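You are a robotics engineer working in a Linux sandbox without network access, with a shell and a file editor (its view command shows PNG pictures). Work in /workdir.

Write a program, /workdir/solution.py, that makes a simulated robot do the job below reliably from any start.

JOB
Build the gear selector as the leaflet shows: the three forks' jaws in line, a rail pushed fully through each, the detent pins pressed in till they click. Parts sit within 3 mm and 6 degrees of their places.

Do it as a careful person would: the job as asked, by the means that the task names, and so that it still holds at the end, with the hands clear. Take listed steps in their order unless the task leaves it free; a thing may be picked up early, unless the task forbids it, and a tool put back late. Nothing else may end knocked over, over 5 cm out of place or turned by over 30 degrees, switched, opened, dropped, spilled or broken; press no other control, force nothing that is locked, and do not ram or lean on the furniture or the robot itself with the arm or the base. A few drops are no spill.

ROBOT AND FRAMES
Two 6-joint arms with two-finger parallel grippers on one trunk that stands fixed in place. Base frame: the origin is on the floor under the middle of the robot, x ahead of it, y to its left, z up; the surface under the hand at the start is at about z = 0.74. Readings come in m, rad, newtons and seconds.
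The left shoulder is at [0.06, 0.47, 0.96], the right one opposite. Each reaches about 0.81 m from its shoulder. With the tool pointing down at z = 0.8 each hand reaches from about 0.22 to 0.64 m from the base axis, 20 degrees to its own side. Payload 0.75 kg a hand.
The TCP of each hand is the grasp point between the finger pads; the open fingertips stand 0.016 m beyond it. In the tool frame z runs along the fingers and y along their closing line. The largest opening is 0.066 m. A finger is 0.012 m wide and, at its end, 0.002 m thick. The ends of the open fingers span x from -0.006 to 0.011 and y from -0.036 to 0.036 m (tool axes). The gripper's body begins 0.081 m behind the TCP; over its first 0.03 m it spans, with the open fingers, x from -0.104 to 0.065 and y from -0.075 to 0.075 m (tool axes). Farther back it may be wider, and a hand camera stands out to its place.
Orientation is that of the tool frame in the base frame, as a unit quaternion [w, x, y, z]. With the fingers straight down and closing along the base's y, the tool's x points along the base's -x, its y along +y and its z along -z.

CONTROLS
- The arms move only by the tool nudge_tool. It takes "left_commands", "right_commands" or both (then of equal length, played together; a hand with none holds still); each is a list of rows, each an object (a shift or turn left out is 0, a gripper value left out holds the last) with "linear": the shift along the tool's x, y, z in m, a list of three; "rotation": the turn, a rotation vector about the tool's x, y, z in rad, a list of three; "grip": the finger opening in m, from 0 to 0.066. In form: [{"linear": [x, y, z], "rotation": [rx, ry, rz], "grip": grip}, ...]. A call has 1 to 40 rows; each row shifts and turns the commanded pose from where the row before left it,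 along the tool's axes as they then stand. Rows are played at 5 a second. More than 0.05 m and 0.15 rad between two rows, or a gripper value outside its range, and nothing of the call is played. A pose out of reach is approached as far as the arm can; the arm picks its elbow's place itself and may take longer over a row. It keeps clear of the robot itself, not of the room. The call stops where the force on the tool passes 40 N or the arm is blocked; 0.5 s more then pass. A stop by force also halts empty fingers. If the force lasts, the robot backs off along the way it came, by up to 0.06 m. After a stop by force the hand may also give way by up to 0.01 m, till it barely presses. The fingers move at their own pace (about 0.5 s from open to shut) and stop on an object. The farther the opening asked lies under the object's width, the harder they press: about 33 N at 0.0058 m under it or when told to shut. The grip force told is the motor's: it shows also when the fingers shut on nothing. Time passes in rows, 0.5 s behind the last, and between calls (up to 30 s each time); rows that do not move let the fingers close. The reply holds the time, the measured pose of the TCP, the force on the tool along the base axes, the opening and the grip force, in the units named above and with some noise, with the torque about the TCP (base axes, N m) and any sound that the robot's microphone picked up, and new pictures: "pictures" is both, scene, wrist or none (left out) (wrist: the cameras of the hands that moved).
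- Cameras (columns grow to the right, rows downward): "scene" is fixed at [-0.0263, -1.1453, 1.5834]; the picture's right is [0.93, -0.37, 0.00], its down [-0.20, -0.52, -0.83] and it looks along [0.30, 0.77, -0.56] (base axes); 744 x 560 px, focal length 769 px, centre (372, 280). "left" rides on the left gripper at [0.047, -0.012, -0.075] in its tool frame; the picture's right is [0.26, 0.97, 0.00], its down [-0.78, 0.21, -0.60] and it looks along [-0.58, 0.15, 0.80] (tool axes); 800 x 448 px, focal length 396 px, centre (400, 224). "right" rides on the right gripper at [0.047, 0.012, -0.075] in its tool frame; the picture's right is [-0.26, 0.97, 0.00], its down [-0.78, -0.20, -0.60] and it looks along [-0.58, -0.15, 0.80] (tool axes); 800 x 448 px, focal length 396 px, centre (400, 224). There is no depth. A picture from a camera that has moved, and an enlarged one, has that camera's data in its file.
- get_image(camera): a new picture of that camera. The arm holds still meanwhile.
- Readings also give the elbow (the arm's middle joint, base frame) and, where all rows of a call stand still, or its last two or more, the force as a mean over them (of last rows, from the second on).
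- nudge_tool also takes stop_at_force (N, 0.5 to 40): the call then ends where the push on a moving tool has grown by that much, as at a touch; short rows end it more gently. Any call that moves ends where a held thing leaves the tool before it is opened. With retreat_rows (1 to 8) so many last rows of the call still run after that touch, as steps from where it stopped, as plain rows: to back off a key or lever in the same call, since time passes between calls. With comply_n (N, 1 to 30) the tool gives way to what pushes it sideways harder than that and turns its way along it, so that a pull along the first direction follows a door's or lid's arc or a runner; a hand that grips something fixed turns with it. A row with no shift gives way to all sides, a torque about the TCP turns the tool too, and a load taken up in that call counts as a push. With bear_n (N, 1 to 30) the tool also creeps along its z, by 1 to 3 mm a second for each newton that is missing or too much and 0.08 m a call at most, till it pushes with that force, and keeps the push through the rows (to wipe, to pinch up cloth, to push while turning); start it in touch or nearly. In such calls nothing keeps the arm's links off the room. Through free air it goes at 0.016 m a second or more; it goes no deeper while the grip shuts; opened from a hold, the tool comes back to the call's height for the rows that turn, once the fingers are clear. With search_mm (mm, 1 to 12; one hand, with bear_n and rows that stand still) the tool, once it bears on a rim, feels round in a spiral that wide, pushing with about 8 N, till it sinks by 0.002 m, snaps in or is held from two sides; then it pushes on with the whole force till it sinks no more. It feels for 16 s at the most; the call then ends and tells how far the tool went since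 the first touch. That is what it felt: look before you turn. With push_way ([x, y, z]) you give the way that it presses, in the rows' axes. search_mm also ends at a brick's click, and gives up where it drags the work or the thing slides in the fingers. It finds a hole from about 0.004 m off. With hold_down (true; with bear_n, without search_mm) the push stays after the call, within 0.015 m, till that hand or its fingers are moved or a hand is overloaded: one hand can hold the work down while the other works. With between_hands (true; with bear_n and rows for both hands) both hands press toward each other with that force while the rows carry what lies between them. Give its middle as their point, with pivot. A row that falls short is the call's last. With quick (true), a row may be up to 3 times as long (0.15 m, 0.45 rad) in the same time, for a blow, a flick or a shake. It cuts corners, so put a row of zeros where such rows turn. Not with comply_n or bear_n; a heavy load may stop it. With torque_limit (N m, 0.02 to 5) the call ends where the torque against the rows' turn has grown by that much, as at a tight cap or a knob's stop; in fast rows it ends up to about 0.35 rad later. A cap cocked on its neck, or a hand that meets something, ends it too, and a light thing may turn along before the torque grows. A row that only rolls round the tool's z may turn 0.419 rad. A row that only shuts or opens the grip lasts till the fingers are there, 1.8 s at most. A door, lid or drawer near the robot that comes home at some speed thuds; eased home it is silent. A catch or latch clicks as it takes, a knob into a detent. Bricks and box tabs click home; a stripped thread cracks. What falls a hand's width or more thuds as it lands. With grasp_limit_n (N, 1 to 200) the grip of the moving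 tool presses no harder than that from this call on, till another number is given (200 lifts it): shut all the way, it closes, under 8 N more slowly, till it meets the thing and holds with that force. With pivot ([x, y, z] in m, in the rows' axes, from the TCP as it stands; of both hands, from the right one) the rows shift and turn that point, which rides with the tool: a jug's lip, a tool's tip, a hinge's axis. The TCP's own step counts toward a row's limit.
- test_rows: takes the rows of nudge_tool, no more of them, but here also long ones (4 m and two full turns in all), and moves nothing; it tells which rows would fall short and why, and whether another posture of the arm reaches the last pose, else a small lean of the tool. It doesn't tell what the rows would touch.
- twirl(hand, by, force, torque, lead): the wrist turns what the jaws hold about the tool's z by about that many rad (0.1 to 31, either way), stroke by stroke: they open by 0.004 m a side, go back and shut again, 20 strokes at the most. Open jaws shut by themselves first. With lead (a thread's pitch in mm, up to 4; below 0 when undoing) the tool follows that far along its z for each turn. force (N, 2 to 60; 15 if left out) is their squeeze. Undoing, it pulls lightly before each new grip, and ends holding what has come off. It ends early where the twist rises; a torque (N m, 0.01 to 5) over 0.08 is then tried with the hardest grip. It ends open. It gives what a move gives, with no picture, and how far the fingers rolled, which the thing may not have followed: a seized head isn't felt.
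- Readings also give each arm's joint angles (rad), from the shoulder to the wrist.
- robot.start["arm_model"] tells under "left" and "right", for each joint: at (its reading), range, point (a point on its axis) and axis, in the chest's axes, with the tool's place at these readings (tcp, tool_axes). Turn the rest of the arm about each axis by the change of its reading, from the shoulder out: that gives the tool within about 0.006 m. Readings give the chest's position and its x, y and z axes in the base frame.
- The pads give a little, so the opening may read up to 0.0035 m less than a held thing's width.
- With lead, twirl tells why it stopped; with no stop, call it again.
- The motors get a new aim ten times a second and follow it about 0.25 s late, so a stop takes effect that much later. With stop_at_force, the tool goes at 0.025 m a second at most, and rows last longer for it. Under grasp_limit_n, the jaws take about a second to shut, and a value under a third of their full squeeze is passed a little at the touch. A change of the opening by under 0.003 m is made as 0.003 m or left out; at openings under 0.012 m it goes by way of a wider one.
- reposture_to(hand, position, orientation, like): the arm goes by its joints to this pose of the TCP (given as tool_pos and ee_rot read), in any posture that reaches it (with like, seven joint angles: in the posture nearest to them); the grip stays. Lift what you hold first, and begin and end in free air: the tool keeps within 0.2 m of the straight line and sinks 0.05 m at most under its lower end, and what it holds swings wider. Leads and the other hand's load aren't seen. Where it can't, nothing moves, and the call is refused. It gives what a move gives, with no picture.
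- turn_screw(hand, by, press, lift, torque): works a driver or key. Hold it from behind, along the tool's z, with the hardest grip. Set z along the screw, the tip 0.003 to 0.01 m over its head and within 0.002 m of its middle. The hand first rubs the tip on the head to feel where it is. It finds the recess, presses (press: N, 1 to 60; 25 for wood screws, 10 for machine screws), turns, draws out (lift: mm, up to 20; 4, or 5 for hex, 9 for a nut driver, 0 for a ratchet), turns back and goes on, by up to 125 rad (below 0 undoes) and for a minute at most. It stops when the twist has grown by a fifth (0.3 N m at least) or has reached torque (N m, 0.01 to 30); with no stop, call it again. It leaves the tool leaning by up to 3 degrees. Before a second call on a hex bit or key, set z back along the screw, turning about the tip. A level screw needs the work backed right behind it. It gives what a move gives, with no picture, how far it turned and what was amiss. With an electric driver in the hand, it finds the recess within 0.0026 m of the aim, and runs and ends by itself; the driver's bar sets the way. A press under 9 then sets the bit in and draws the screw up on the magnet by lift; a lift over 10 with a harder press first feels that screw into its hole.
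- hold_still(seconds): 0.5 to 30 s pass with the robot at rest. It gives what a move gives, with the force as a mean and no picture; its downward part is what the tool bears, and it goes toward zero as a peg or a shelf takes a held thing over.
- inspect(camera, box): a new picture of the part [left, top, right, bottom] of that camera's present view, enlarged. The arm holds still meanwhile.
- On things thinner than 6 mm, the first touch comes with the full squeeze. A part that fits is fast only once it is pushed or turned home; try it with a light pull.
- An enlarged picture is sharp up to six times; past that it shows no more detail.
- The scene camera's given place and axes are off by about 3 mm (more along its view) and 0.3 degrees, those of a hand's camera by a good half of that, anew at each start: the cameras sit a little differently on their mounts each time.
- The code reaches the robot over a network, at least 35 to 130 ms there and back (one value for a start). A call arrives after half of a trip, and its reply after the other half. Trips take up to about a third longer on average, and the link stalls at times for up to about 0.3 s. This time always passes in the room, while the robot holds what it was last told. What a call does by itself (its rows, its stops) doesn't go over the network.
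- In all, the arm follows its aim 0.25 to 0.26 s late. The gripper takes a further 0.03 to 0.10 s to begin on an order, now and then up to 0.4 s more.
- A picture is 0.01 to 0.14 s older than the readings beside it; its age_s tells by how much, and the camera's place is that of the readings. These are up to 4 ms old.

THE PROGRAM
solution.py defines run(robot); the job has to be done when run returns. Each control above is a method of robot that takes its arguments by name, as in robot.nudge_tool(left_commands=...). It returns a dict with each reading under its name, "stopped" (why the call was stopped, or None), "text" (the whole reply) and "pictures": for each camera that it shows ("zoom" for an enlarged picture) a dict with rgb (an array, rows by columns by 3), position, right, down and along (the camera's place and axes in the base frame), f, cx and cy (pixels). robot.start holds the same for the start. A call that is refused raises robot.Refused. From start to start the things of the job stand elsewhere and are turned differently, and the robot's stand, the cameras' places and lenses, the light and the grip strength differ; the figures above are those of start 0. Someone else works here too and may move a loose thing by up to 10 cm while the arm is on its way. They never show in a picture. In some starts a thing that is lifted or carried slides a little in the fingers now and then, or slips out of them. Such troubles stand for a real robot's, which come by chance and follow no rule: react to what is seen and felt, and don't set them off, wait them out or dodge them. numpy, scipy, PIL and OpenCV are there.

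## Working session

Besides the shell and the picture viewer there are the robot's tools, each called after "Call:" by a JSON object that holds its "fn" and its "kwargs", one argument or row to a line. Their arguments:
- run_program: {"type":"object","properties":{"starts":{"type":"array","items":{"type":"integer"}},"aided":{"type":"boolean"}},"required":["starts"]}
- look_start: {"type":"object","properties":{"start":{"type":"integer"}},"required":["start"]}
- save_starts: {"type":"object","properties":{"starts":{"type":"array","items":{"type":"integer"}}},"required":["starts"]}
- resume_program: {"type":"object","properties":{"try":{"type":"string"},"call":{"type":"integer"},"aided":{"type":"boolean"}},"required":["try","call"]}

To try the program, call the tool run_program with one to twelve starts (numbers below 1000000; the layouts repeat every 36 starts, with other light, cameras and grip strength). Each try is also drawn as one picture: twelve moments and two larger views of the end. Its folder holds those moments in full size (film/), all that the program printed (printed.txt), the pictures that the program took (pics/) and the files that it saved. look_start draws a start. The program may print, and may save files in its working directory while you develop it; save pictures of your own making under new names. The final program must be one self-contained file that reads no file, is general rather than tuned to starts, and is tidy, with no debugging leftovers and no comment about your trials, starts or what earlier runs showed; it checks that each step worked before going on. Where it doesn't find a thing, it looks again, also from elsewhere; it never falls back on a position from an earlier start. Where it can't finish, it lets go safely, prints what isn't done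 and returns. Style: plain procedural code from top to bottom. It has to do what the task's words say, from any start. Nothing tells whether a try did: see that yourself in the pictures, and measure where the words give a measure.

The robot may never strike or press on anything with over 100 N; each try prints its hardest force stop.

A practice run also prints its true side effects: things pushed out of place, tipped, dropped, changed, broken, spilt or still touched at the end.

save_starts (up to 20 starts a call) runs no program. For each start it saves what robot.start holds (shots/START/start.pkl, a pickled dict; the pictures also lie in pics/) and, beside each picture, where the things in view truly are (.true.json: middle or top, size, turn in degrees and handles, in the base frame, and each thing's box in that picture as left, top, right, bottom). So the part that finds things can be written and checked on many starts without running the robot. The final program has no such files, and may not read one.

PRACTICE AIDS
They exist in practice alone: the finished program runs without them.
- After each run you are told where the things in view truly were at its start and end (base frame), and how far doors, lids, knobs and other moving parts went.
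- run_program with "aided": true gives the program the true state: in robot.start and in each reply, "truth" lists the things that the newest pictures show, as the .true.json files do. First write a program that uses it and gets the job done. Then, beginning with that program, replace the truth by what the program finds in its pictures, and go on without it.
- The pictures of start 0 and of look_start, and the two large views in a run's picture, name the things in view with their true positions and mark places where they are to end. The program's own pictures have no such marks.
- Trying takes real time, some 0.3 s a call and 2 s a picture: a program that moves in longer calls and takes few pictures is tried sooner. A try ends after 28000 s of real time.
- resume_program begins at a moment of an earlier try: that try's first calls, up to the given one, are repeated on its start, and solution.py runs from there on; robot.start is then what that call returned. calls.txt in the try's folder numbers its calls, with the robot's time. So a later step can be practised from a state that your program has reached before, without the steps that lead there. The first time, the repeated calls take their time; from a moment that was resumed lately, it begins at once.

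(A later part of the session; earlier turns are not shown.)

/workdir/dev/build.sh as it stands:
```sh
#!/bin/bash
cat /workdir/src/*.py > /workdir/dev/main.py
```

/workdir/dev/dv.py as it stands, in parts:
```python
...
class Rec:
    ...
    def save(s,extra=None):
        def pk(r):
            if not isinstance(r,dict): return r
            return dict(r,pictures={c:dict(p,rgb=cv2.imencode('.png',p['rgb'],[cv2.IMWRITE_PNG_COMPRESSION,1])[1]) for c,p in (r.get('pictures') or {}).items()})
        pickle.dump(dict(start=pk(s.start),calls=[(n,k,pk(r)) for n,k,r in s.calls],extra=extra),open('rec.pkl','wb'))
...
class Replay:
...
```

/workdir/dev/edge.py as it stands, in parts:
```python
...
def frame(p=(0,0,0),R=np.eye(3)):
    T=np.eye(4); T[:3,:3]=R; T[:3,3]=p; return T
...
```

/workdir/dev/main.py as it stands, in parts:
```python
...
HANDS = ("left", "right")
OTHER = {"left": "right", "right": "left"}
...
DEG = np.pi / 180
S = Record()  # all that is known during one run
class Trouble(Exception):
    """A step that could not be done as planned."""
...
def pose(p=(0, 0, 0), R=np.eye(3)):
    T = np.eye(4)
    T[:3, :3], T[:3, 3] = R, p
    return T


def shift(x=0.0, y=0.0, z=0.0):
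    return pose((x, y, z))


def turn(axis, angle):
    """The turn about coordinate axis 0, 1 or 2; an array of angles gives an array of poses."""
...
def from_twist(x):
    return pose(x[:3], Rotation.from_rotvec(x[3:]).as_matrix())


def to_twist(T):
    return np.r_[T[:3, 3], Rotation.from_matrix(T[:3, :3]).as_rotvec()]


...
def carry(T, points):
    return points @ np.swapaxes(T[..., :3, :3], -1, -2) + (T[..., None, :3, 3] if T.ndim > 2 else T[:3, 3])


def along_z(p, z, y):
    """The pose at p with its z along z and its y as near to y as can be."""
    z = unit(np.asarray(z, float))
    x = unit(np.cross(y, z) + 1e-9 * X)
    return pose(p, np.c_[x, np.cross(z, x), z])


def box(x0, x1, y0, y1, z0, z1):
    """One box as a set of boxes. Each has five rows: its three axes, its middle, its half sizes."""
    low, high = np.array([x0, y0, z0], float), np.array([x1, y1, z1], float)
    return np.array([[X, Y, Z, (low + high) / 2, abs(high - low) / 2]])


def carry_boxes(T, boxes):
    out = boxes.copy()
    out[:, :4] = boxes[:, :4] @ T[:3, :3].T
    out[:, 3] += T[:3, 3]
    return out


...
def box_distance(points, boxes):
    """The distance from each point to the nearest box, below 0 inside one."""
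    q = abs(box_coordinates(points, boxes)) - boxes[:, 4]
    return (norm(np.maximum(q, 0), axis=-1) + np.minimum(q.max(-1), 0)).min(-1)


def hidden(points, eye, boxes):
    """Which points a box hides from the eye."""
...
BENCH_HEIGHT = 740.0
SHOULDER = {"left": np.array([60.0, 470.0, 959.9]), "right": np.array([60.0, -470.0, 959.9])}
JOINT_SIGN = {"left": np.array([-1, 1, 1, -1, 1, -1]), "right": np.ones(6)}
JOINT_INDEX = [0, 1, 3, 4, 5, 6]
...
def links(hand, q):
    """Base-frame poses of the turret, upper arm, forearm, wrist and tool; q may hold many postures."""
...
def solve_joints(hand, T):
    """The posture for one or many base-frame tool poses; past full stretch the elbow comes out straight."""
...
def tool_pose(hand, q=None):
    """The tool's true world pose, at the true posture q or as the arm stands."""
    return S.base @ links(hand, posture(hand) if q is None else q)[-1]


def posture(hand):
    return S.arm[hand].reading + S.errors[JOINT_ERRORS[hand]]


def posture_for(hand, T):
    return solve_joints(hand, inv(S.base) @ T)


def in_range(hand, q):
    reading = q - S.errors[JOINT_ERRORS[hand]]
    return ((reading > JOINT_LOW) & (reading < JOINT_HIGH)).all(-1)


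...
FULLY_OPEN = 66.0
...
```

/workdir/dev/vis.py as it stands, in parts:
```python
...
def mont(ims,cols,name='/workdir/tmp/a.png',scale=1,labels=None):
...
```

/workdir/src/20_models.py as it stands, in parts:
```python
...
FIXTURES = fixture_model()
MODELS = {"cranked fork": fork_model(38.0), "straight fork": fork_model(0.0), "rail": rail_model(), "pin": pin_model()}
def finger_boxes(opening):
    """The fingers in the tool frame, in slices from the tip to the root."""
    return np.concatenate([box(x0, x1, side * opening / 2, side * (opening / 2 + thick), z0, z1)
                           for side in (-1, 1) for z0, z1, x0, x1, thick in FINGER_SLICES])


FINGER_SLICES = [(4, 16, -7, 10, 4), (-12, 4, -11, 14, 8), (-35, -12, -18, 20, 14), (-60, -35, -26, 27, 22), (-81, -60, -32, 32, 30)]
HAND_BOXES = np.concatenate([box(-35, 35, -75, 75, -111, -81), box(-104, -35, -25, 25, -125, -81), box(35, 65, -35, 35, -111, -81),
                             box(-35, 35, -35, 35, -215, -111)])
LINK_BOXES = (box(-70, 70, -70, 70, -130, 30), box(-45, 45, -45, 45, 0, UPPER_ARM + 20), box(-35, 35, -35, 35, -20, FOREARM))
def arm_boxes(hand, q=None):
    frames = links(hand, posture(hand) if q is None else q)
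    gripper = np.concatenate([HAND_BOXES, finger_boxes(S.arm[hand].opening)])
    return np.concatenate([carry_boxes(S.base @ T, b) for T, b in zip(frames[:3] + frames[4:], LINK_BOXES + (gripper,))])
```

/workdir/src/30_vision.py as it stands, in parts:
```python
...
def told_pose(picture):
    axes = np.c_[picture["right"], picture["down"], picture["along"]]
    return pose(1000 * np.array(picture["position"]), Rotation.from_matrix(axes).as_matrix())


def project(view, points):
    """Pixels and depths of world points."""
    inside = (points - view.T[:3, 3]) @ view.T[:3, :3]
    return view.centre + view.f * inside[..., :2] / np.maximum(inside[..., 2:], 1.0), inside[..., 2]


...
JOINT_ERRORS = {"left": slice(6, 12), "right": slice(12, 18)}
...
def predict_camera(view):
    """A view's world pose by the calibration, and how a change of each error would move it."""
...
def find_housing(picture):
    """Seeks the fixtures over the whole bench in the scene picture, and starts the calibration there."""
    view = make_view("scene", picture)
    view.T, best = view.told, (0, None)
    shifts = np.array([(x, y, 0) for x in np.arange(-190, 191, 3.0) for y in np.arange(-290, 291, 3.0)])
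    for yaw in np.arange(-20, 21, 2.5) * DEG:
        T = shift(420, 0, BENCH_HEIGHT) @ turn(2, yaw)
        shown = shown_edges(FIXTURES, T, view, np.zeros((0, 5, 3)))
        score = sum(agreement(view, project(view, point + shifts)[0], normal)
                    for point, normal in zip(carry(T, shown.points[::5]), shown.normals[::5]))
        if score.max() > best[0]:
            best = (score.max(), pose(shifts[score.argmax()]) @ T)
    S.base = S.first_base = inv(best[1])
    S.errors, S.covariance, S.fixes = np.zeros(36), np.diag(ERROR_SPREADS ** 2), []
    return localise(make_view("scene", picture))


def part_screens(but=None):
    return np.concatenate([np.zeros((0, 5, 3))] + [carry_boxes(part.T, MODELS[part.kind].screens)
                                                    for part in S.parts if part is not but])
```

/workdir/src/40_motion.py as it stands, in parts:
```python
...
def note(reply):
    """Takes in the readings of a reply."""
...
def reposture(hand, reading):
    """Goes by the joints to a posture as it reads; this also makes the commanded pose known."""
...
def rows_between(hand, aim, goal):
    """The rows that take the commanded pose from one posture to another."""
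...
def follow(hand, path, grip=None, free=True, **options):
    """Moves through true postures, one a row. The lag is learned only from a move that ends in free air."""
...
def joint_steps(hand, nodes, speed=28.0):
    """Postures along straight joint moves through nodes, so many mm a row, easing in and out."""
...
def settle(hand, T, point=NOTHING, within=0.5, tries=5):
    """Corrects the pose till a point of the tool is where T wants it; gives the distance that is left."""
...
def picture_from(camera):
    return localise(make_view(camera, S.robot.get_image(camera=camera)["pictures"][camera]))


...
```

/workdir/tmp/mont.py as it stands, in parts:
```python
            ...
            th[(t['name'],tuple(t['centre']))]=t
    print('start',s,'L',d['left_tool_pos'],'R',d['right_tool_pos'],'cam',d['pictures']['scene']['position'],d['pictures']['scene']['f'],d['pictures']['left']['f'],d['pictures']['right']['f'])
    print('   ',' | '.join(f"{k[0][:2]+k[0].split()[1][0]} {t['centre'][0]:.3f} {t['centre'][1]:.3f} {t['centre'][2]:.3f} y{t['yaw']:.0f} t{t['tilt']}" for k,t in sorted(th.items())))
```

```bash
cd /workdir/src && python3 - <<'E'
import re
s=open('30_vision.py').read()
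s=s.replace("for x in np.arange(-190, 191, 3.0) for y in np.arange(-290, 291, 3.0)])","for x in np.arange(-180, 181, 4.0) for y in np.arange(-280, 281, 4.0)])")
s=s.replace("np.arange(-20, 21, 2.5)","np.arange(-12, 13, 3)").replace("shown.points[::5]), shown.normals[::5]","shown.points[::9]), shown.normals[::9]")
open('30_vision.py','w').write(s)
E
cat > 50_paths.py <<'E'
# ------------------------------------------------------------------------------------------------- paths

ROOM = np.concatenate([box(-500, 1500, -1500, 1500, 600, BENCH_HEIGHT), box(-500, 175, -700, 700, 600, 835),
                       box(900, 1100, -1500, 1500, 600, 2000)])
LEAFLET_GUESS = box(560, 900, -550, 550, BENCH_HEIGHT, BENCH_HEIGHT + 280)


def balls(boxes, margin):
    """Balls (x, y, z, radius) that fill boxes and reach a margin beyond them."""
    out = []
    for b in boxes:
        least = b[4].min()
        ranges = [np.linspace(least - half, half - least, int(np.ceil(half / least - 0.2))) for half in b[4]]
        out += [np.r_[b[3] + np.array(spot) @ b[:3], 1.15 * least + margin] for spot in product(*ranges)]
    return np.array(out)


HAND_BALLS = balls(HAND_BOXES, 5)
FOREARM_BALLS = balls(LINK_BOXES[2], 12)


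def finger_balls(opening):
    """Points on the fingers' skin, each with the margin that it is to keep."""
    out = []
    for z in (16, 12, 8, 3, -3, -10, -18, -27, -37, -48, -60, -72):
        x0, x1, thick = (np.interp(z, FINGER_PROFILE[:, 0], FINGER_PROFILE[:, k]) for k in (1, 2, 3))
        out += [(x, side * (opening / 2 + y), z, 1.0 + (16 - z) / 25)
                for x in np.linspace(x0, x1, 3 if z > -15 else 5) for y in (0, thick) for side in (-1, 1)]
    return np.array(out)


def obstacles(hand, *ignored):
    """The boxes that a hand has to keep out of."""
    other = arm_boxes(OTHER[hand])
    other[:, 4] += 20
    own_base = carry_boxes(S.base @ pose(SHOULDER[hand]), LINK_BOXES[0])
    parts = [carry_boxes(part.T, MODELS[part.kind].boxes) for part in S.parts
             if not any(part is p for p in ignored + (S.arm[hand].held,))]
    leaflet = carry_boxes(S.base, LEAFLET_GUESS) if S.leaflet is None else carry_boxes(S.leaflet, LEAFLET.boxes)
    return np.concatenate([FIXTURES.boxes, carry_boxes(S.base, ROOM), leaflet, other, own_base] + parts)


def room_for(frames, spheres, boxes, most=30.0):
    """How far balls given in each of these frames keep from the boxes; counted up to the most only."""
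    points = carry(frames, spheres[:, :3])
    reach = spheres[:, 3].max() + most
    low, high = points.min(1) - reach, points.max(1) + reach
    extent = (abs(boxes[:, :3]) * boxes[:, 4, :, None]).sum(1)
    near = ((boxes[:, 3] + extent > low[:, None]) & (boxes[:, 3] - extent < high[:, None])).all(2)
    return np.array([min(most, (box_distance(p, boxes[n]) - spheres[:, 3]).min()) if n.any() else most
                     for p, n in zip(points, near)])


def clearance(hand, Q, opening, boxes, load=None):
    """The least spare room of the arm, and of the balls of its load, over some postures; below 0 is unsafe."""
    Q = np.atleast_2d(Q)
    if not in_range(hand, Q).all():
        return -100.0
    _, upper, fore, _, tool = (S.base @ T for T in links(hand, Q))
    front = HAND_BALLS[HAND_BALLS[:, 2] > -130]
    checks = [(tool, HAND_BALLS, boxes), (tool, finger_balls(opening), boxes), (fore, FOREARM_BALLS, boxes)]
    if load is not None:
        checks += [(tool, load, boxes), (inv(upper) @ tool, load, LINK_BOXES[1]), (inv(fore) @ tool, load, LINK_BOXES[2])]
    least = 30.0
    for frames, spheres, others in checks:
        least = min(least, room_for(frames, spheres, others).min())
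        if least < 0:
            return least
    for link, own in ((upper, LINK_BOXES[1]), (fore, LINK_BOXES[2])):
        if room_for(inv(link) @ tool, front, own).min() < 0:
            return -1.0
    return least


def load_balls(kind, grasp):
    """The balls, in the tool frame, of a part that the tool holds at this pose in the part's frame."""
    return balls(carry_boxes(inv(grasp), MODELS[kind].boxes), 0)


def find_route(hand, goal, opening):
    """Postures from the present one to the goal between which straight joint moves are free."""
    start, held = posture(hand), S.arm[hand].held
    boxes, load = obstacles(hand), None if held is None else load_balls(held.kind, held.grasp)
    ends = [clearance(hand, q, opening, boxes, load) for q in (start, goal)]
    nodes, random = [start, goal], np.random.default_rng(0)
    for q, rise in product((start, goal, (start + goal) / 2), (50, 110, 190)):
        nodes += [posture_for(hand, shift(z=rise) @ tool_pose(hand, q)), q - np.array([0, rise / 450, 0, 0, 0, 0])]
    nodes.append(READY * (JOINT_SIGN[hand][0], 1, 1, 1, 1, 1))
    verdicts = {}

    def free(i, j):
        if (i, j) not in verdicts:
            Q = joint_steps(hand, [nodes[i], nodes[j]], 14.0)
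            places = tool_pose(hand, Q)[:, :3, 3]
            wanted = np.full(len(Q), 18.0)
            for q, room in zip((start, goal), ends):
                wanted = np.minimum(wanted, room - 2 + 0.2 * norm(places - tool_pose(hand, q)[:3, 3], axis=1))
            order = np.argsort(abs(np.arange(len(Q)) - len(Q) / 2))
            verdicts[i, j] = all(clearance(hand, Q[k], opening, boxes, load) >= wanted[k] for k in order)
        return verdicts[i, j]

    for _ in range(4):
        nodes = nodes[:2] + [q for q in nodes[2:] if clearance(hand, q, opening, boxes, load) > 12]
        verdicts.clear()
        queue, reached = [(0.0, 0.0, [0])], set()
        while queue:
            _, cost, route = heapq.heappop(queue)
            if route[-1] in reached or (len(route) > 1 and not free(route[-2], route[-1])):
                continue
            if route[-1] == 1:
                return [nodes[k] for k in route]
            reached.add(route[-1])
            for k in set(range(len(nodes))) - reached:
                further = cost + joint_distance(nodes[route[-1]], nodes[k]) + 0.1
                heapq.heappush(queue, (further + joint_distance(nodes[k], goal), further, route + [k]))
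        nodes += [start + random.random() * (goal - start) + random.normal((0, -0.3, 0, 0, 0, 0), 0.35) for _ in range(20)]
    raise Trouble(f"no free way for the {hand} arm")


READY = np.array([0.2, -0.4, 1.9, 0, 1.3, 0])


def joint_distance(a, b):
    return norm((a - b) * (1.5, 1.5, 1.2, 0.6, 0.6, 0.4), axis=-1)


def travel(hand, goal, grip=None):
    """Goes to a true posture through free air."""
    arm = S.arm[hand]
    if not arm.synced:
        reposture(hand, arm.reading)
    route = find_route(hand, goal, max(arm.opening, grip or 0))
    reply = follow(hand, joint_steps(hand, route), grip)
    if reply["stopped"]:
        raise Trouble(f"the {hand} arm was stopped on its way: {reply['stopped']}")
    if abs(posture(hand) - goal).max() > 0.06:
        reposture(hand, goal - S.errors[JOINT_ERRORS[hand]])
    return reply


def park(hand):
    goal = S.arm[hand].parked + S.errors[JOINT_ERRORS[hand]]
    if joint_distance(posture(hand), goal) > 0.3:
        travel(hand, goal)


def find_viewpoint(hand, target, wish, distance, leeway=35 * DEG):
    """A posture in which the hand's camera sees the target, from as near the wished direction as can be."""
    slants, bearings, rolls = np.array(list(product((0, leeway / 2, leeway), np.arange(8) * 45 * DEG, np.arange(18) * 20 * DEG))).T
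    rays = along_z(target, -np.asarray(wish, float), Y) @ turn(2, bearings) @ turn(0, slants) @ turn(2, rolls)
    cameras = rays @ shift(z=-distance) @ turn(0, -12 * DEG)
    Q = posture_for(hand, cameras @ inv(S.mount[hand]))
    costs = 5 * slants + joint_distance(Q, READY * (0, 1, 1, 1, 1, 1) + Q * (1, 0, 0, 0, 0, 0)) + 0.3 * joint_distance(Q, posture(hand))
    boxes = obstacles(hand)
    screens = np.concatenate([arm_boxes(OTHER[hand]), FIXTURES.screens, part_screens()])
    screens = screens[[box_distance(target, b[None]) > 12 for b in screens]]
    for k in np.argsort(costs):
        if (in_range(hand, Q[k]) and not hidden(target[None], cameras[k, :3, 3], screens)[0]
                and clearance(hand, Q[k], FULLY_OPEN, boxes) > 20):
            return Q[k]
    return None


def look_at(hand, target, wish, distance, leeway=35 * DEG):
    """The empty hand's view of a target, or None if it can get none."""
    goal = find_viewpoint(hand, np.asarray(target, float), wish, distance, leeway)
    if goal is None:
        return None
    travel(hand, goal, FULLY_OPEN)
    return picture_from(hand)


E
python3 - <<'E'
s=open('20_models.py').read()
s=s.replace("FINGER_SLICES = [(4, 16, -7, 10, 4), (-12, 4, -11, 14, 8), (-35, -12, -18, 20, 14), (-60, -35, -26, 27, 22), (-81, -60, -32, 32, 30)]",
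"FINGER_PROFILE = np.array([(-81, -32, 32, 30), (16, -6, 9, 2)])")
s=s.replace("""    return np.concatenate([box(x0, x1, side * opening / 2, side * (opening / 2 + thick), z0, z1)
                           for side in (-1, 1) for z0, z1, x0, x1, thick in FINGER_SLICES])""",
"""    boxes, levels = [], (16, 8, -2, -14, -28, -44, -62, -81)
    for side, (z0, z1) in product((-1, 1), zip(levels, levels[1:])):
        x0, x1, thick = finger_section(z1)
        boxes.append(box(x0, x1, side * opening / 2, side * (opening / 2 + thick), z0, z1))
    return np.concatenate(boxes)


def finger_section(z):
    return [np.interp(z, FINGER_PROFILE[:, 0], FINGER_PROFILE[:, k]) for k in (1, 2, 3)]""")
open('20_models.py','w').write(s)
s=open('50_paths.py').read()
s=s.replace("(np.interp(z, FINGER_PROFILE[:, 0], FINGER_PROFILE[:, k]) for k in (1, 2, 3))","finger_section(z)")
open('50_paths.py','w').write(s)
E
cat > 90_run.py <<'E'
# --------------------------------------------------------------------------------------------------- job

def begin(robot):
    S.__dict__.clear()
    S.robot, S.base, S.errors, S.parts, S.leaflet, S.mount = robot, None, np.zeros(36), [], None, {}
    S.arm = {hand: Record(learned=np.zeros((2, 6)), held=None) for hand in HANDS}
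    note(robot.start)
    for hand in HANDS:
        S.mount[hand] = inv(links(hand, S.arm[hand].reading)[-1]) @ told_pose(robot.start["pictures"][hand])


def choose_parking(hand):
    """The folded posture that hides least of the bench from the scene camera."""
    eye = 1000 * np.array(S.robot.start["pictures"]["scene"]["position"])
    spots = np.array([(x, y, BENCH_HEIGHT) for x in range(260, 700, 50) for y in range(-400, 401, 50)], float)
    outward = np.sign(SHOULDER[hand][1])

    def hides(q):
        frames = links(hand, q)
        boxes = [carry_boxes(T, b) for T, b in zip(frames[1:3] + frames[4:], LINK_BOXES[1:] + (HAND_BOXES,))]
        return hidden(spots, eye, np.concatenate(boxes)).mean() + 0.02 * abs(q[0] - outward * 0.5)

    return min((np.array([outward * waist, -1.0, 2.35, 0, 1.2, 0]) for waist in (0.1, 0.5, 0.9, 1.3)), key=hides)


def get_bearings():
    """Folds the arms away, finds the housing, and calibrates both arms on it."""
    for hand in HANDS:
        S.arm[hand].parked = choose_parking(hand)
        reposture(hand, S.arm[hand].parked)
    views = [find_housing(S.robot.get_image(camera="scene")["pictures"]["scene"])]
    for hand in HANDS:
        side = np.sign(SHOULDER[hand][1])
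        for target, wish, distance in (((0, 30, 30), (-0.5, 0.5, 1), 400), ((0, 0, 30), (-0.9, 0.1, 1), 330), ((0, 40, 30), (0.1, 1, 1), 300),
                                       ((30, 200, 0), (-0.3, 0.1, 1), 330), ((0, 0, 30), (-0.1, 0, 1), 280), ((0, 0, 30), (-0.8, 0.9, 1), 260)):
            views.append(look_at(hand, np.array(target) * (1, side, 1), np.array(wish) * (1, side, 1), distance))
        park(hand)
    return [view for view in views if view is not None]
E
/workdir/dev/build.sh; cat >> /workdir/dev/dv.py <<'E'
def verbose():
    loc=M.localise
    def l(view):
        T0=predict_camera(view)[0]; v=loc(view); d=to_twist(inv(T0)@v.T); VIEWS.append(v)
        LOG('view',len(VIEWS)-1,v.camera,'q %.2f n %d'%(v.quality,v.count),'corr %.1fmm %.2fdeg'%(norm(d[:3]),norm(d[3:])/DEG)); return v
    M.localise=l
VIEWS=[]
LOGF=[None]
def LOG(*a):
    if LOGF[0] is None: print(*a)
    else: print(*a,file=LOGF[0],flush=True)
def wrap(body):
    def run(robot):
        r=Rec(robot); LOGF[0]=open('log.txt','w'); verbose(); VIEWS.clear()
        try: body(r)
        finally: r.save()
    return run
def replay(body,run,stop=None,quiet=False):
    r=Replay(run,stop); VIEWS.clear()
    if not hasattr(M,'_v'): verbose(); M._v=1
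    if quiet: LOGF[0]=open(os.devnull,'w')
    try: body(r)
    except End as e: print('replay ended',e.args)
    LOGF[0]=None
    return r
E
cat > /workdir/dev/x1.py <<'E'
from dv import *
def body(robot):
    begin(robot); get_bearings()
    LOG(S.errors[6:18]/DEG, S.errors[18:])
    T=pose((-40,-130,200),np.diag([-1.,1,-1]))@turn(2,-30*DEG)
    travel('right',posture_for('right',T),66); LOG('settle',settle('right',T))
    S.shots=[]
    for roll,op in((0,66),(90,66),(90,0)):
        T2=T@turn(2,roll*DEG); travel('right',posture_for('right',T2),op); LOG('settle',settle('right',T2))
        if not S.shots: look_at('left',carry(T,np.array([0,0,-80.])),T[:3,1]*np.sign(T[1,1])+0.05*Z,400,25*DEG)
        S.shots.append((M.picture_from('left'),tool_pose('right'),S.arm['right'].opening,posture('right')))
        S.shots.append((M.picture_from('scene'),tool_pose('right'),S.arm['right'].opening,posture('right')))
E
cat > /workdir/solution.py <<'E'
import sys; sys.path.insert(0,'/workdir/dev')
import dv, x1
run=dv.wrap(x1.body)
E
```

```text
(no output)
```

Call:
{"fn": "run_program", "kwargs": {
  "starts": [4]
}}

```text
start 4: the program ran to its end; ended at 138 s after 55 calls; force stops 0; side effects: none; picture: runs/011_start4/film.png
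truly, at the start (base frame, m): cranked fork middle [0.505, 0.176, 0.799], turned 0.0 degrees; straight fork middle [0.422, 0.275, 0.795], turned -45.0 degrees; cranked fork middle [0.565, 0.176, 0.799], turned 0.0 degrees; shift rail middle [0.538, -0.146, 0.749], turned -95.0 degrees; shift rail middle [0.404, -0.327, 0.747], turned -113.0 degrees; shift rail middle [0.604, -0.049, 0.747], turned -82.0 degrees; detent pin middle [0.305, 0.135, 0.749], turned 137.0 degrees; detent pin middle [0.652, 0.19, 0.749], turned -91.0 degrees; detent pin middle [0.277, 0.236, 0.749], turned -44.0 degrees
truly, at the end (base frame, m): cranked fork middle [0.505, 0.176, 0.799], turned 0.0 degrees; straight fork middle [0.422, 0.275, 0.795], turned -45.0 degrees; cranked fork middle [0.565, 0.176, 0.799], turned 0.0 degrees; shift rail middle [0.538, -0.146, 0.749], turned -95.0 degrees; shift rail middle [0.404, -0.327, 0.747], turned -113.0 degrees; shift rail middle [0.604, -0.049, 0.747], turned -82.0 degrees; detent pin middle [0.305, 0.135, 0.749], turned 137.0 degrees; detent pin middle [0.652, 0.19, 0.749], turned -91.0 degrees; detent pin middle [0.277, 0.236, 0.749], turned -44.0 degrees; leaflet middle [0.786, -0.16, 0.873], turned -103.0 degrees
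```

```bash
cd /workdir/runs; d=$(ls | tail -1); cat $d/log.txt; tail -3 $d/calls.txt | cut -c1-200
```

```text
view 0 scene q 0.69 n 2277 corr 5.4mm 0.17deg
view 1 left q 0.62 n 1968 corr 6.7mm 3.74deg
view 2 left q 0.60 n 1474 corr 1.6mm 0.09deg
view 3 left q 0.67 n 1384 corr 3.1mm 0.32deg
view 4 left q 0.71 n 1007 corr 0.4mm 0.07deg
view 5 left q 0.67 n 1416 corr 0.7mm 0.02deg
view 6 left q 0.64 n 1279 corr 0.3mm 0.04deg
view 7 right q 0.47 n 1871 corr 3.1mm 1.34deg
view 8 right q 0.49 n 1467 corr 2.5mm 0.59deg
view 9 right q 0.49 n 1676 corr 1.2mm 0.15deg
view 10 right q 0.59 n 496 corr 1.6mm 0.10deg
view 11 right q 0.52 n 1253 corr 0.4mm 0.06deg
view 12 right q 0.42 n 1444 corr 0.8mm 0.12deg
[-0.44  0.05  0.24  1.95  0.47  1.76 -0.38  0.05  0.02  1.61  0.17 -0.84] [ 0.77  0.43  1.68 -0.    0.    0.    0.8  -0.3  -0.33 -0.    0.   -0.    2.67  1.29 -6.63 -0.    0.    0.  ]
settle 1.690446890647028
settle 0.46658105649098636
view 13 left q 0.00 n 0 corr 0.0mm 0.00deg
view 14 left q 0.00 n 0 corr 0.0mm 0.00deg
view 15 scene q 0.69 n 2277 corr 0.9mm 0.05deg
settle 0.36953064410865494
view 16 left q 0.00 n 0 corr 0.0mm 0.00deg
view 17 scene q 0.69 n 2277 corr 0.6mm 0.03deg
settle 1.3883680745900442
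view 18 left q 0.00 n 0 corr 0.0mm 0.00deg
view 19 scene q 0.69 n 2277 corr 0.5mm 0.03deg
53 137.5 s nudge_tool
54 137.6 s get_image
55 137.8 s get_image
```

```bash
cd /workdir/dev; cat > t12.py <<'E'
from dv import *
import x1
r=replay(x1.body,'011',quiet=True)
ims=[]
for k,(v,T,op,q) in enumerate(S.shots):
    if v.camera!='left': continue
    # ortho picture in the tool's plane
    sc=4
    a,b=np.meshgrid(np.arange(-120,120,1/sc),np.arange(-170,30,1/sc))
    P=np.dstack([a,0*a,b]) if k==0 else np.dstack([0*a,a,b])
    if k==0: P[...,1]=np.sign(carry(inv(T),v.T[:3,3])[1])*op/2
    print(carry(inv(T),v.T[:3,3]))
    u,_=project(v,carry(T,P)); im=cv2.remap(np.uint8(255*(v.rgb/255)**0.55),(u[...,0]-.5).astype('f'),(u[...,1]-.5).astype('f'),cv2.INTER_CUBIC)
    for x in range(-120,120,10):
        for z in range(-170,30,10): cv2.circle(im,((x+120)*sc,(z+170)*sc),2 if x==0 or z==0 else 1,(255,0,0),-1)
    for x in range(-120,120,20): cv2.putText(im,str(x),((x+120)*sc,12),0,.45,(255,255,0))
    for z in range(-160,30,20): cv2.putText(im,str(z),(0,(z+170)*sc),0,.45,(255,255,0))
    ims.append(im)
mont(ims[:2],2)
for n,k,rep in r.calls[-36:]:
    if n=='nudge_tool': print(n,len(list(k.values())[0]),np.array(rep['right_tool_pos'])*1e3,np.array(rep['right_joint angles'])[JOINT_INDEX]*1e3)
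E
python3 t12.py
```

```text
[   3.88  398.7  -100.68]
[ 397.34   -0.52 -102.45]
[ 395.92    0.9  -105.04]
nudge_tool 36 [ 430.1 -238.7  925. ] [  426.   220.  1789.   358.   967. -1868.]
nudge_tool 28 [ 389.4 -290.1  968. ] [ 312.   38. 1883.  393. 1162.  614.]
nudge_tool 20 [397.8 -71.7 958.6] [ 801.  340. 1511.  225.  902. 2066.]
nudge_tool 27 [ 336.3 -149.   887.6] [ 867.  131. 2094.  -37.  466. -211.]
nudge_tool 25 [ 220.7 -557.6 1071.8] [ -485. -1005.  2353.   -14.  1201.    19.]
nudge_tool 24 [ 379.7 -189.1  938.6] [ 731.  281. 1607.  -21. 1253.  204.]
nudge_tool 3 [ 380.7 -187.7  940.7] [ 733.  281. 1600.  -26. 1257.  211.]
nudge_tool 3 [ 380.9 -187.5  940.8] [ 733.  279. 1602.  -26. 1253.  211.]
nudge_tool 3 [ 379.7 -188.5  939.4] [ 733.  279. 1607.  -26. 1251.  211.]
nudge_tool 3 [ 380.1 -188.8  939.7] [ 735.  278. 1606.  -30. 1251.  222.]
nudge_tool 3 [ 381.3 -189.9  940. ] [ 726.  278. 1606.  -21. 1251.  211.]
nudge_tool 5 [ 380.2 -189.1  938.7] [ 730.  281. 1604.  -23. 1255.  218.]
nudge_tool 40 [ 380.8 -188.   939.3] [ 731.  284. 1600.  -24. 1255.  218.]
nudge_tool 19 [ 380.  -188.4  939.6] [ 735.  281. 1604.  -28. 1253. 1782.]
nudge_tool 3 [ 381.8 -190.6  939.6] [ 728.  279. 1606.  -28. 1253. 1785.]
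nudge_tool 3 [ 380.9 -189.7  939.7] [ 731.  279. 1606.  -28. 1253. 1791.]
nudge_tool 3 [ 380.6 -189.5  939.8] [ 731.  279. 1606.  -28. 1253. 1785.]
nudge_tool 3 [ 380.4 -189.4  940. ] [ 733.  278. 1606.  -28. 1253. 1785.]
nudge_tool 5 [ 380.1 -188.2  939.8] [ 737.  278. 1609.  -31. 1248. 1791.]
nudge_tool 3 [ 380.3 -188.5  939.4] [ 735.  278. 1609.  -30. 1248. 1787.]
nudge_tool 3 [ 380.3 -189.4  939. ] [ 730.  283. 1604.  -24. 1257. 1787.]
nudge_tool 3 [ 380.3 -188.7  939.1] [ 733.  281. 1606.  -26. 1251. 1782.]
nudge_tool 3 [ 379.5 -189.7  939.8] [ 733.  276. 1611.  -26. 1251. 1782.]
nudge_tool 3 [ 379.3 -189.3  939.9] [ 737.  276. 1611.  -33. 1251. 1789.]
```

View /workdir/tmp/a.png

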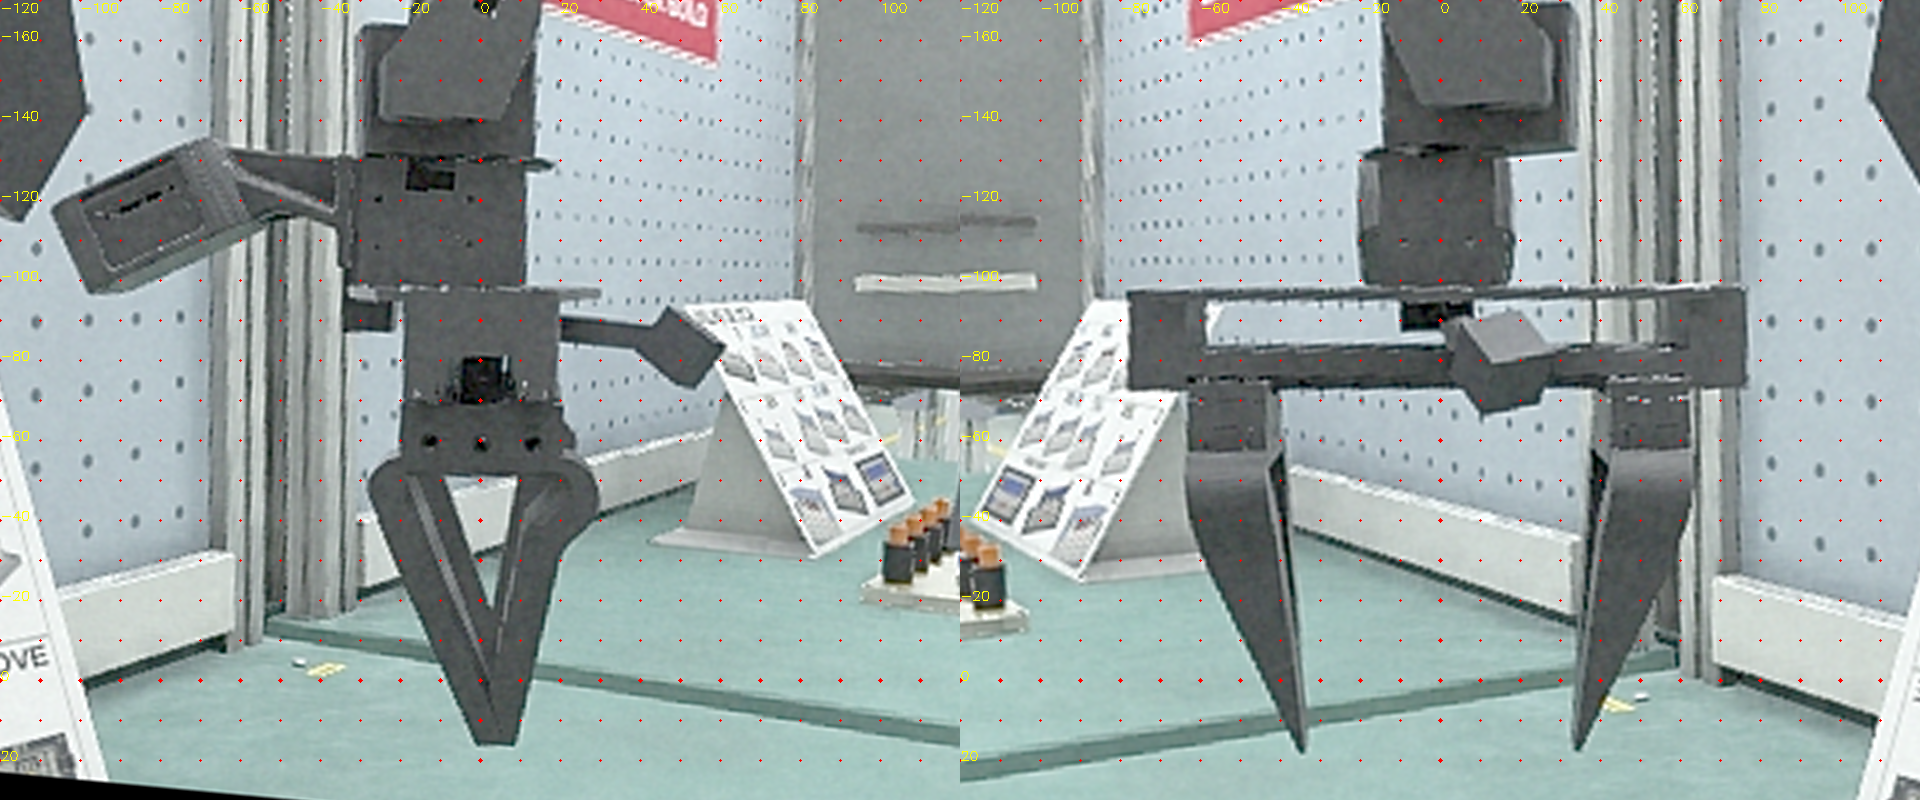

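```bash
cd /workdir; cat > dev/x2.py <<'E'
from dv import *
def body(robot):
    begin(robot); h='right'; out={}
    for tag,st,n,k in(('plain1',1,1,{}),('stop1',1,1,dict(stop_at_force=39)),('plain.3',.3,1,{}),('stop3',3,1,dict(stop_at_force=39)),('plain3',3,1,{}),('plain.3x10',.3,10,{}),('plain.1x10',.1,10,{})):
        q=np.array([0.3,0.0,1.7,0.1,1.2,0]); reposture(h,q); d=np.array([1.5,1.2,-1.2,1,1,1])*1e-3
        robot.nudge_tool(right_commands=rows_between(h,q,q+d*40)+[{}]); q=q+d*40; E=[]
        for i in range(16):
            rows=[]
            for j in range(n): rows+=rows_between(h,q,q+d*st); q=q+d*st
            r=note(robot.nudge_tool(right_commands=rows+[{}],**k)); E.append(np.array(r['right_tool_pos'])*1e3-links(h,q)[-1][:3,3])
        E=np.array(E); print(tag,'sd',E.std(0),'diff sd',np.diff(E,axis=0).std(0),'mean',E.mean(0))
E
cat > /workdir/solution.py <<'E'
import sys; sys.path.insert(0,'/workdir/dev')
import dv, x2
run=dv.wrap(x2.body)
E
```

```text
(no output)
```

Call:
{"fn": "run_program", "kwargs": {
  "starts": [4]
}}

```text
start 4: the program ran to its end; ended at 187 s after 126 calls; force stops 0; side effects: none; picture: runs/012_start4/film.png
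truly, at the start (base frame, m): cranked fork middle [0.505, 0.176, 0.799], turned 0.0 degrees; straight fork middle [0.422, 0.275, 0.795], turned -45.0 degrees; cranked fork middle [0.565, 0.176, 0.799], turned 0.0 degrees; shift rail middle [0.538, -0.146, 0.749], turned -95.0 degrees; shift rail middle [0.404, -0.327, 0.747], turned -113.0 degrees; shift rail middle [0.604, -0.049, 0.747], turned -82.0 degrees; detent pin middle [0.305, 0.135, 0.749], turned 137.0 degrees; detent pin middle [0.652, 0.19, 0.749], turned -91.0 degrees; detent pin middle [0.277, 0.236, 0.749], turned -44.0 degrees
truly, at the end (base frame, m): cranked fork middle [0.505, 0.176, 0.799], turned 0.0 degrees; straight fork middle [0.422, 0.275, 0.795], turned -45.0 degrees; cranked fork middle [0.565, 0.176, 0.799], turned 0.0 degrees; shift rail middle [0.538, -0.146, 0.749], turned -95.0 degrees; shift rail middle [0.404, -0.327, 0.747], turned -113.0 degrees; shift rail middle [0.604, -0.049, 0.747], turned -82.0 degrees; detent pin middle [0.305, 0.135, 0.749], turned 137.0 degrees; detent pin middle [0.652, 0.19, 0.749], turned -91.0 degrees; detent pin middle [0.277, 0.236, 0.749], turned -44.0 degrees; leaflet middle [0.786, -0.16, 0.873], turned -103.0 degrees
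plain1 sd [0.27 0.28 0.45] diff sd [0.21 0.35 0.27] mean [-1.78 -2.67 -4.76]
stop1 sd [0.3  0.22 0.47] diff sd [0.19 0.31 0.45] mean [-1.77 -2.76 -4.67]
plain.3 sd [0.52 0.33 0.28] diff sd [0.29 0.34 0.25] mean [-1.22 -2.81 -5.17]
stop3 sd [0.26 0.3  0.38] diff sd [0.43 0.34 0.38] mean [-1.64 -2.64 -5.42]
plain3 sd [0.28 0.37 0.21] diff sd [0.37 0.42 0.3 ] mean [-1.8  -2.85 -5.54]
plain.3x10 sd [0.95 1.63 1.49] diff sd [0.48 0.55 0.68] mean [-0.54 -5.3  -7.44]
plain.1x10 sd [0.49 0.54 1.03] diff sd [0.51 0.46 0.38] mean [-2.16 -1.07 -2.93]
```

```bash
cd /workdir/dev; cat > t13.py <<'E'
from dv import *
np.set_printoptions(formatter={'float':lambda x:'%5.1f'%x})
r=Replay('012'); h='right'; T=None; i=0
for n,k,rep in r.calls:
    if n=='reposture_to':
        w,x,y,z=k['orientation']; T=pose(np.array(k['position'])*1e3,Rotation.from_quat([x,y,z,w]).as_matrix()); i+=1; j=0; continue
    for row in k['right_commands']:
        if row: T=T@from_twist(np.r_[np.array(row['linear'])*1e3,row['rotation']])
    w,x,y,z=rep['right_ee_rot']; Tr=pose(np.array(rep['right_tool_pos'])*1e3,Rotation.from_quat([x,y,z,w]).as_matrix())
    j+=1
    if i in(5,6,7) and j%2: print(i,(np.array(rep['right_joint angles'])[JOINT_INDEX]-solve_joints(h,T))*1e3,to_twist(inv(T)@Tr)*[1,1,1,1e3,1e3,1e3],np.array(k['right_commands'][0]['linear'])*1e3,np.array(k['right_commands'][0]['rotation'])*1e3)
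print(rep['text'])
E
python3 t13.py
```

```text
5 [ -4.0   1.0  13.0  -4.0   3.0  -2.0] [  3.8  -3.1   3.7   5.5  14.6   1.5] [ -2.1  31.9   8.0] [-49.6  48.1  -4.4]
5 [ -2.0   0.8  13.2  -8.0  -2.0   3.0] [  3.6  -3.4   4.3   7.9  12.1   5.2] [ -0.1   2.4   0.7] [ -3.5   3.8  -0.4]
5 [ -1.0   0.6  15.4  -7.0  -4.0   4.0] [  3.5  -2.9   4.6   8.1  11.6   7.6] [ -0.1   2.4   0.7] [ -3.5   3.9  -0.4]
5 [ -3.0   2.4  13.6  -6.0  -3.0   1.0] [  2.9  -3.6   4.8   7.4  11.0   5.5] [ -0.0   2.4   0.7] [ -3.4   3.9  -0.4]
5 [ -2.0   2.2  15.8  -7.0  -4.0   1.0] [  3.6  -2.8   4.8   8.8  10.8   3.6] [ -0.0   2.4   0.7] [ -3.4   3.9  -0.5]
5 [ -2.0  -0.0  16.0  -9.0  -5.0   3.0] [  3.5  -3.5   4.3  10.4  10.1   5.7] [  0.0   2.4   0.7] [ -3.4   4.0  -0.5]
5 [ -0.0   1.8  14.2 -10.0  -4.0   6.0] [  3.2  -3.1   4.9  11.5  11.5   6.1] [  0.0   2.4   0.8] [ -3.3   4.0  -0.5]
5 [  1.0   0.6  16.4  -9.0  -4.0   5.0] [  3.5  -2.7   5.1  12.8  10.8   6.3] [  0.1   2.4   0.8] [ -3.3   4.1  -0.5]
5 [  1.0   2.4  12.6 -10.0  -3.0   5.0] [  2.8  -2.9   4.8   9.4  11.5   4.7] [  0.1   2.4   0.8] [ -3.2   4.1  -0.5]
6 [ -4.0   1.0  13.0  -2.0   1.0  -5.0] [  3.8  -2.8   3.8   3.6  12.5  -0.5] [ -2.1  31.9   8.0] [-49.6  48.1  -4.4]
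6 [ -6.0   2.8  15.2  -3.0  -5.0  -6.0] [  3.1  -4.1   5.2   5.6  12.2   1.4] [ -0.0   0.2   0.1] [ -0.4   0.4  -0.0]
6 [ -4.0  -3.4  18.4  -5.0  -9.0  -0.0] [  3.4  -3.7   4.3   6.6   5.4   4.9] [ -0.0   0.2   0.1] [ -0.4   0.4  -0.0]
6 [ -8.0  -1.6  22.6  -3.0 -12.0  -9.0] [  3.6  -5.2   5.7   5.7   7.1   1.4] [ -0.0   0.2   0.1] [ -0.3   0.4  -0.0]
6 [ -9.0  -1.8  24.8  -3.0 -16.0  -5.0] [  3.1  -5.7   5.5   6.1   3.9   7.2] [ -0.0   0.2   0.1] [ -0.3   0.4  -0.0]
6 [-12.0  -4.0  30.0  -2.0 -22.0  -7.0] [  2.9  -7.2   6.1   6.0   0.9   9.2] [  0.0   0.2   0.1] [ -0.3   0.4  -0.0]
6 [-13.0   2.8  26.2  -3.0 -16.0 -11.0] [  3.1  -8.1   7.4   7.9   8.9   6.1] [  0.0   0.2   0.1] [ -0.3   0.4  -0.0]
6 [-15.0   0.6  28.4  -2.0 -18.0 -10.0] [  2.8  -8.3   7.4   7.3   7.7   8.4] [  0.0   0.2   0.1] [ -0.3   0.4  -0.1]
6 [-17.0  -0.6  32.6  -3.0 -24.0  -9.0] [  2.5  -9.6   7.4   7.3   2.3  12.2] [  0.0   0.2   0.1] [ -0.3   0.4  -0.1]
7 [  0.0   1.0  13.0  -7.0  -1.0   4.0] [  3.6  -2.3   4.4   8.2  12.7   5.4] [ -2.1  31.9   8.0] [-49.6  48.1  -4.4]
7 [  0.0   3.6  10.4  -4.0   1.0  -4.0] [  3.2  -1.7   4.2   5.3  14.1  -1.8] [ -0.0   0.1   0.0] [ -0.1   0.1  -0.0]
7 [ -3.0   1.2   8.8  -1.0   2.0  -6.0] [  2.7  -1.8   3.1   1.4  12.6  -0.8] [ -0.0   0.1   0.0] [ -0.1   0.1  -0.0]
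7 [ -1.0   2.8   6.2   1.0   2.0  -2.0] [  2.4  -1.2   2.5   0.0   9.3   1.7] [ -0.0   0.1   0.0] [ -0.1   0.1  -0.0]
7 [  0.0   0.4   6.6   0.0   2.0  -1.0] [  2.2  -0.9   2.3   2.1   8.8   2.2] [ -0.0   0.1   0.0] [ -0.1   0.1  -0.0]
7 [ -1.0   5.0   2.0   2.0  14.0   2.0] [  3.2  -0.8   2.5  -1.4  19.2   6.1] [ -0.0   0.1   0.0] [ -0.1   0.1  -0.0]
7 [  1.0   3.6   1.4   0.0  12.0   7.0] [  2.7  -0.1   1.8   1.1  16.4   8.3] [ -0.0   0.1   0.0] [ -0.1   0.1  -0.0]
7 [ -2.0   3.2  -0.2   3.0  15.0  -2.0] [  2.7  -0.5   1.2  -1.7  17.9   1.4] [ -0.0   0.1   0.0] [ -0.1   0.1  -0.0]
7 [  0.0   2.8  -2.8   5.0  16.0   2.0] [  2.8   0.4   0.7  -3.5  16.5   4.2] [ -0.0   0.1   0.0] [ -0.1   0.1  -0.0]
t: 187.2
left_tool_pos: [0.3227, 0.1466, 1.0468]
left_ee_rot: [-0.003, -0.001, 1.0, 0.005]
left_ft_force: [0.3, -0.6, -0.2]
left_torque: [-0.01, 0.0, -0.02]
left_opening: 0.0661
left_gripper_force: 0.0
left_joint angles: [0.888, 0.204, 0.0, 1.351, 0.0, 1.599, 0.888]
left_elbow: [0.1349, 0.378, 1.242]
right_tool_pos: [0.4304, -0.2877, 1.0215]
right_ee_rot: [0.065, -0.144, 0.983, 0.095]
right_ft_force: [-4.7, -2.3, -2.5]
right_torque: [0.02, -0.15, -0.03]
right_opening: 0.0661
right_gripper_force: 0.1
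right_joint angles: [0.384, 0.07, 0.0, 1.63, 0.161, 1.272, 0.058]
right_elbow: [0.1349, -0.4401, 1.255]
right joints allow a turn about the tool's z of: [2.967, -2.967]
chest position: [0.0001, 0.0001, 0.9598]
chest axes: [[1.0, 0.0, 0.0], [0.0, 1.0, 0.0], [0.0, 0.0, 1.0]]
```

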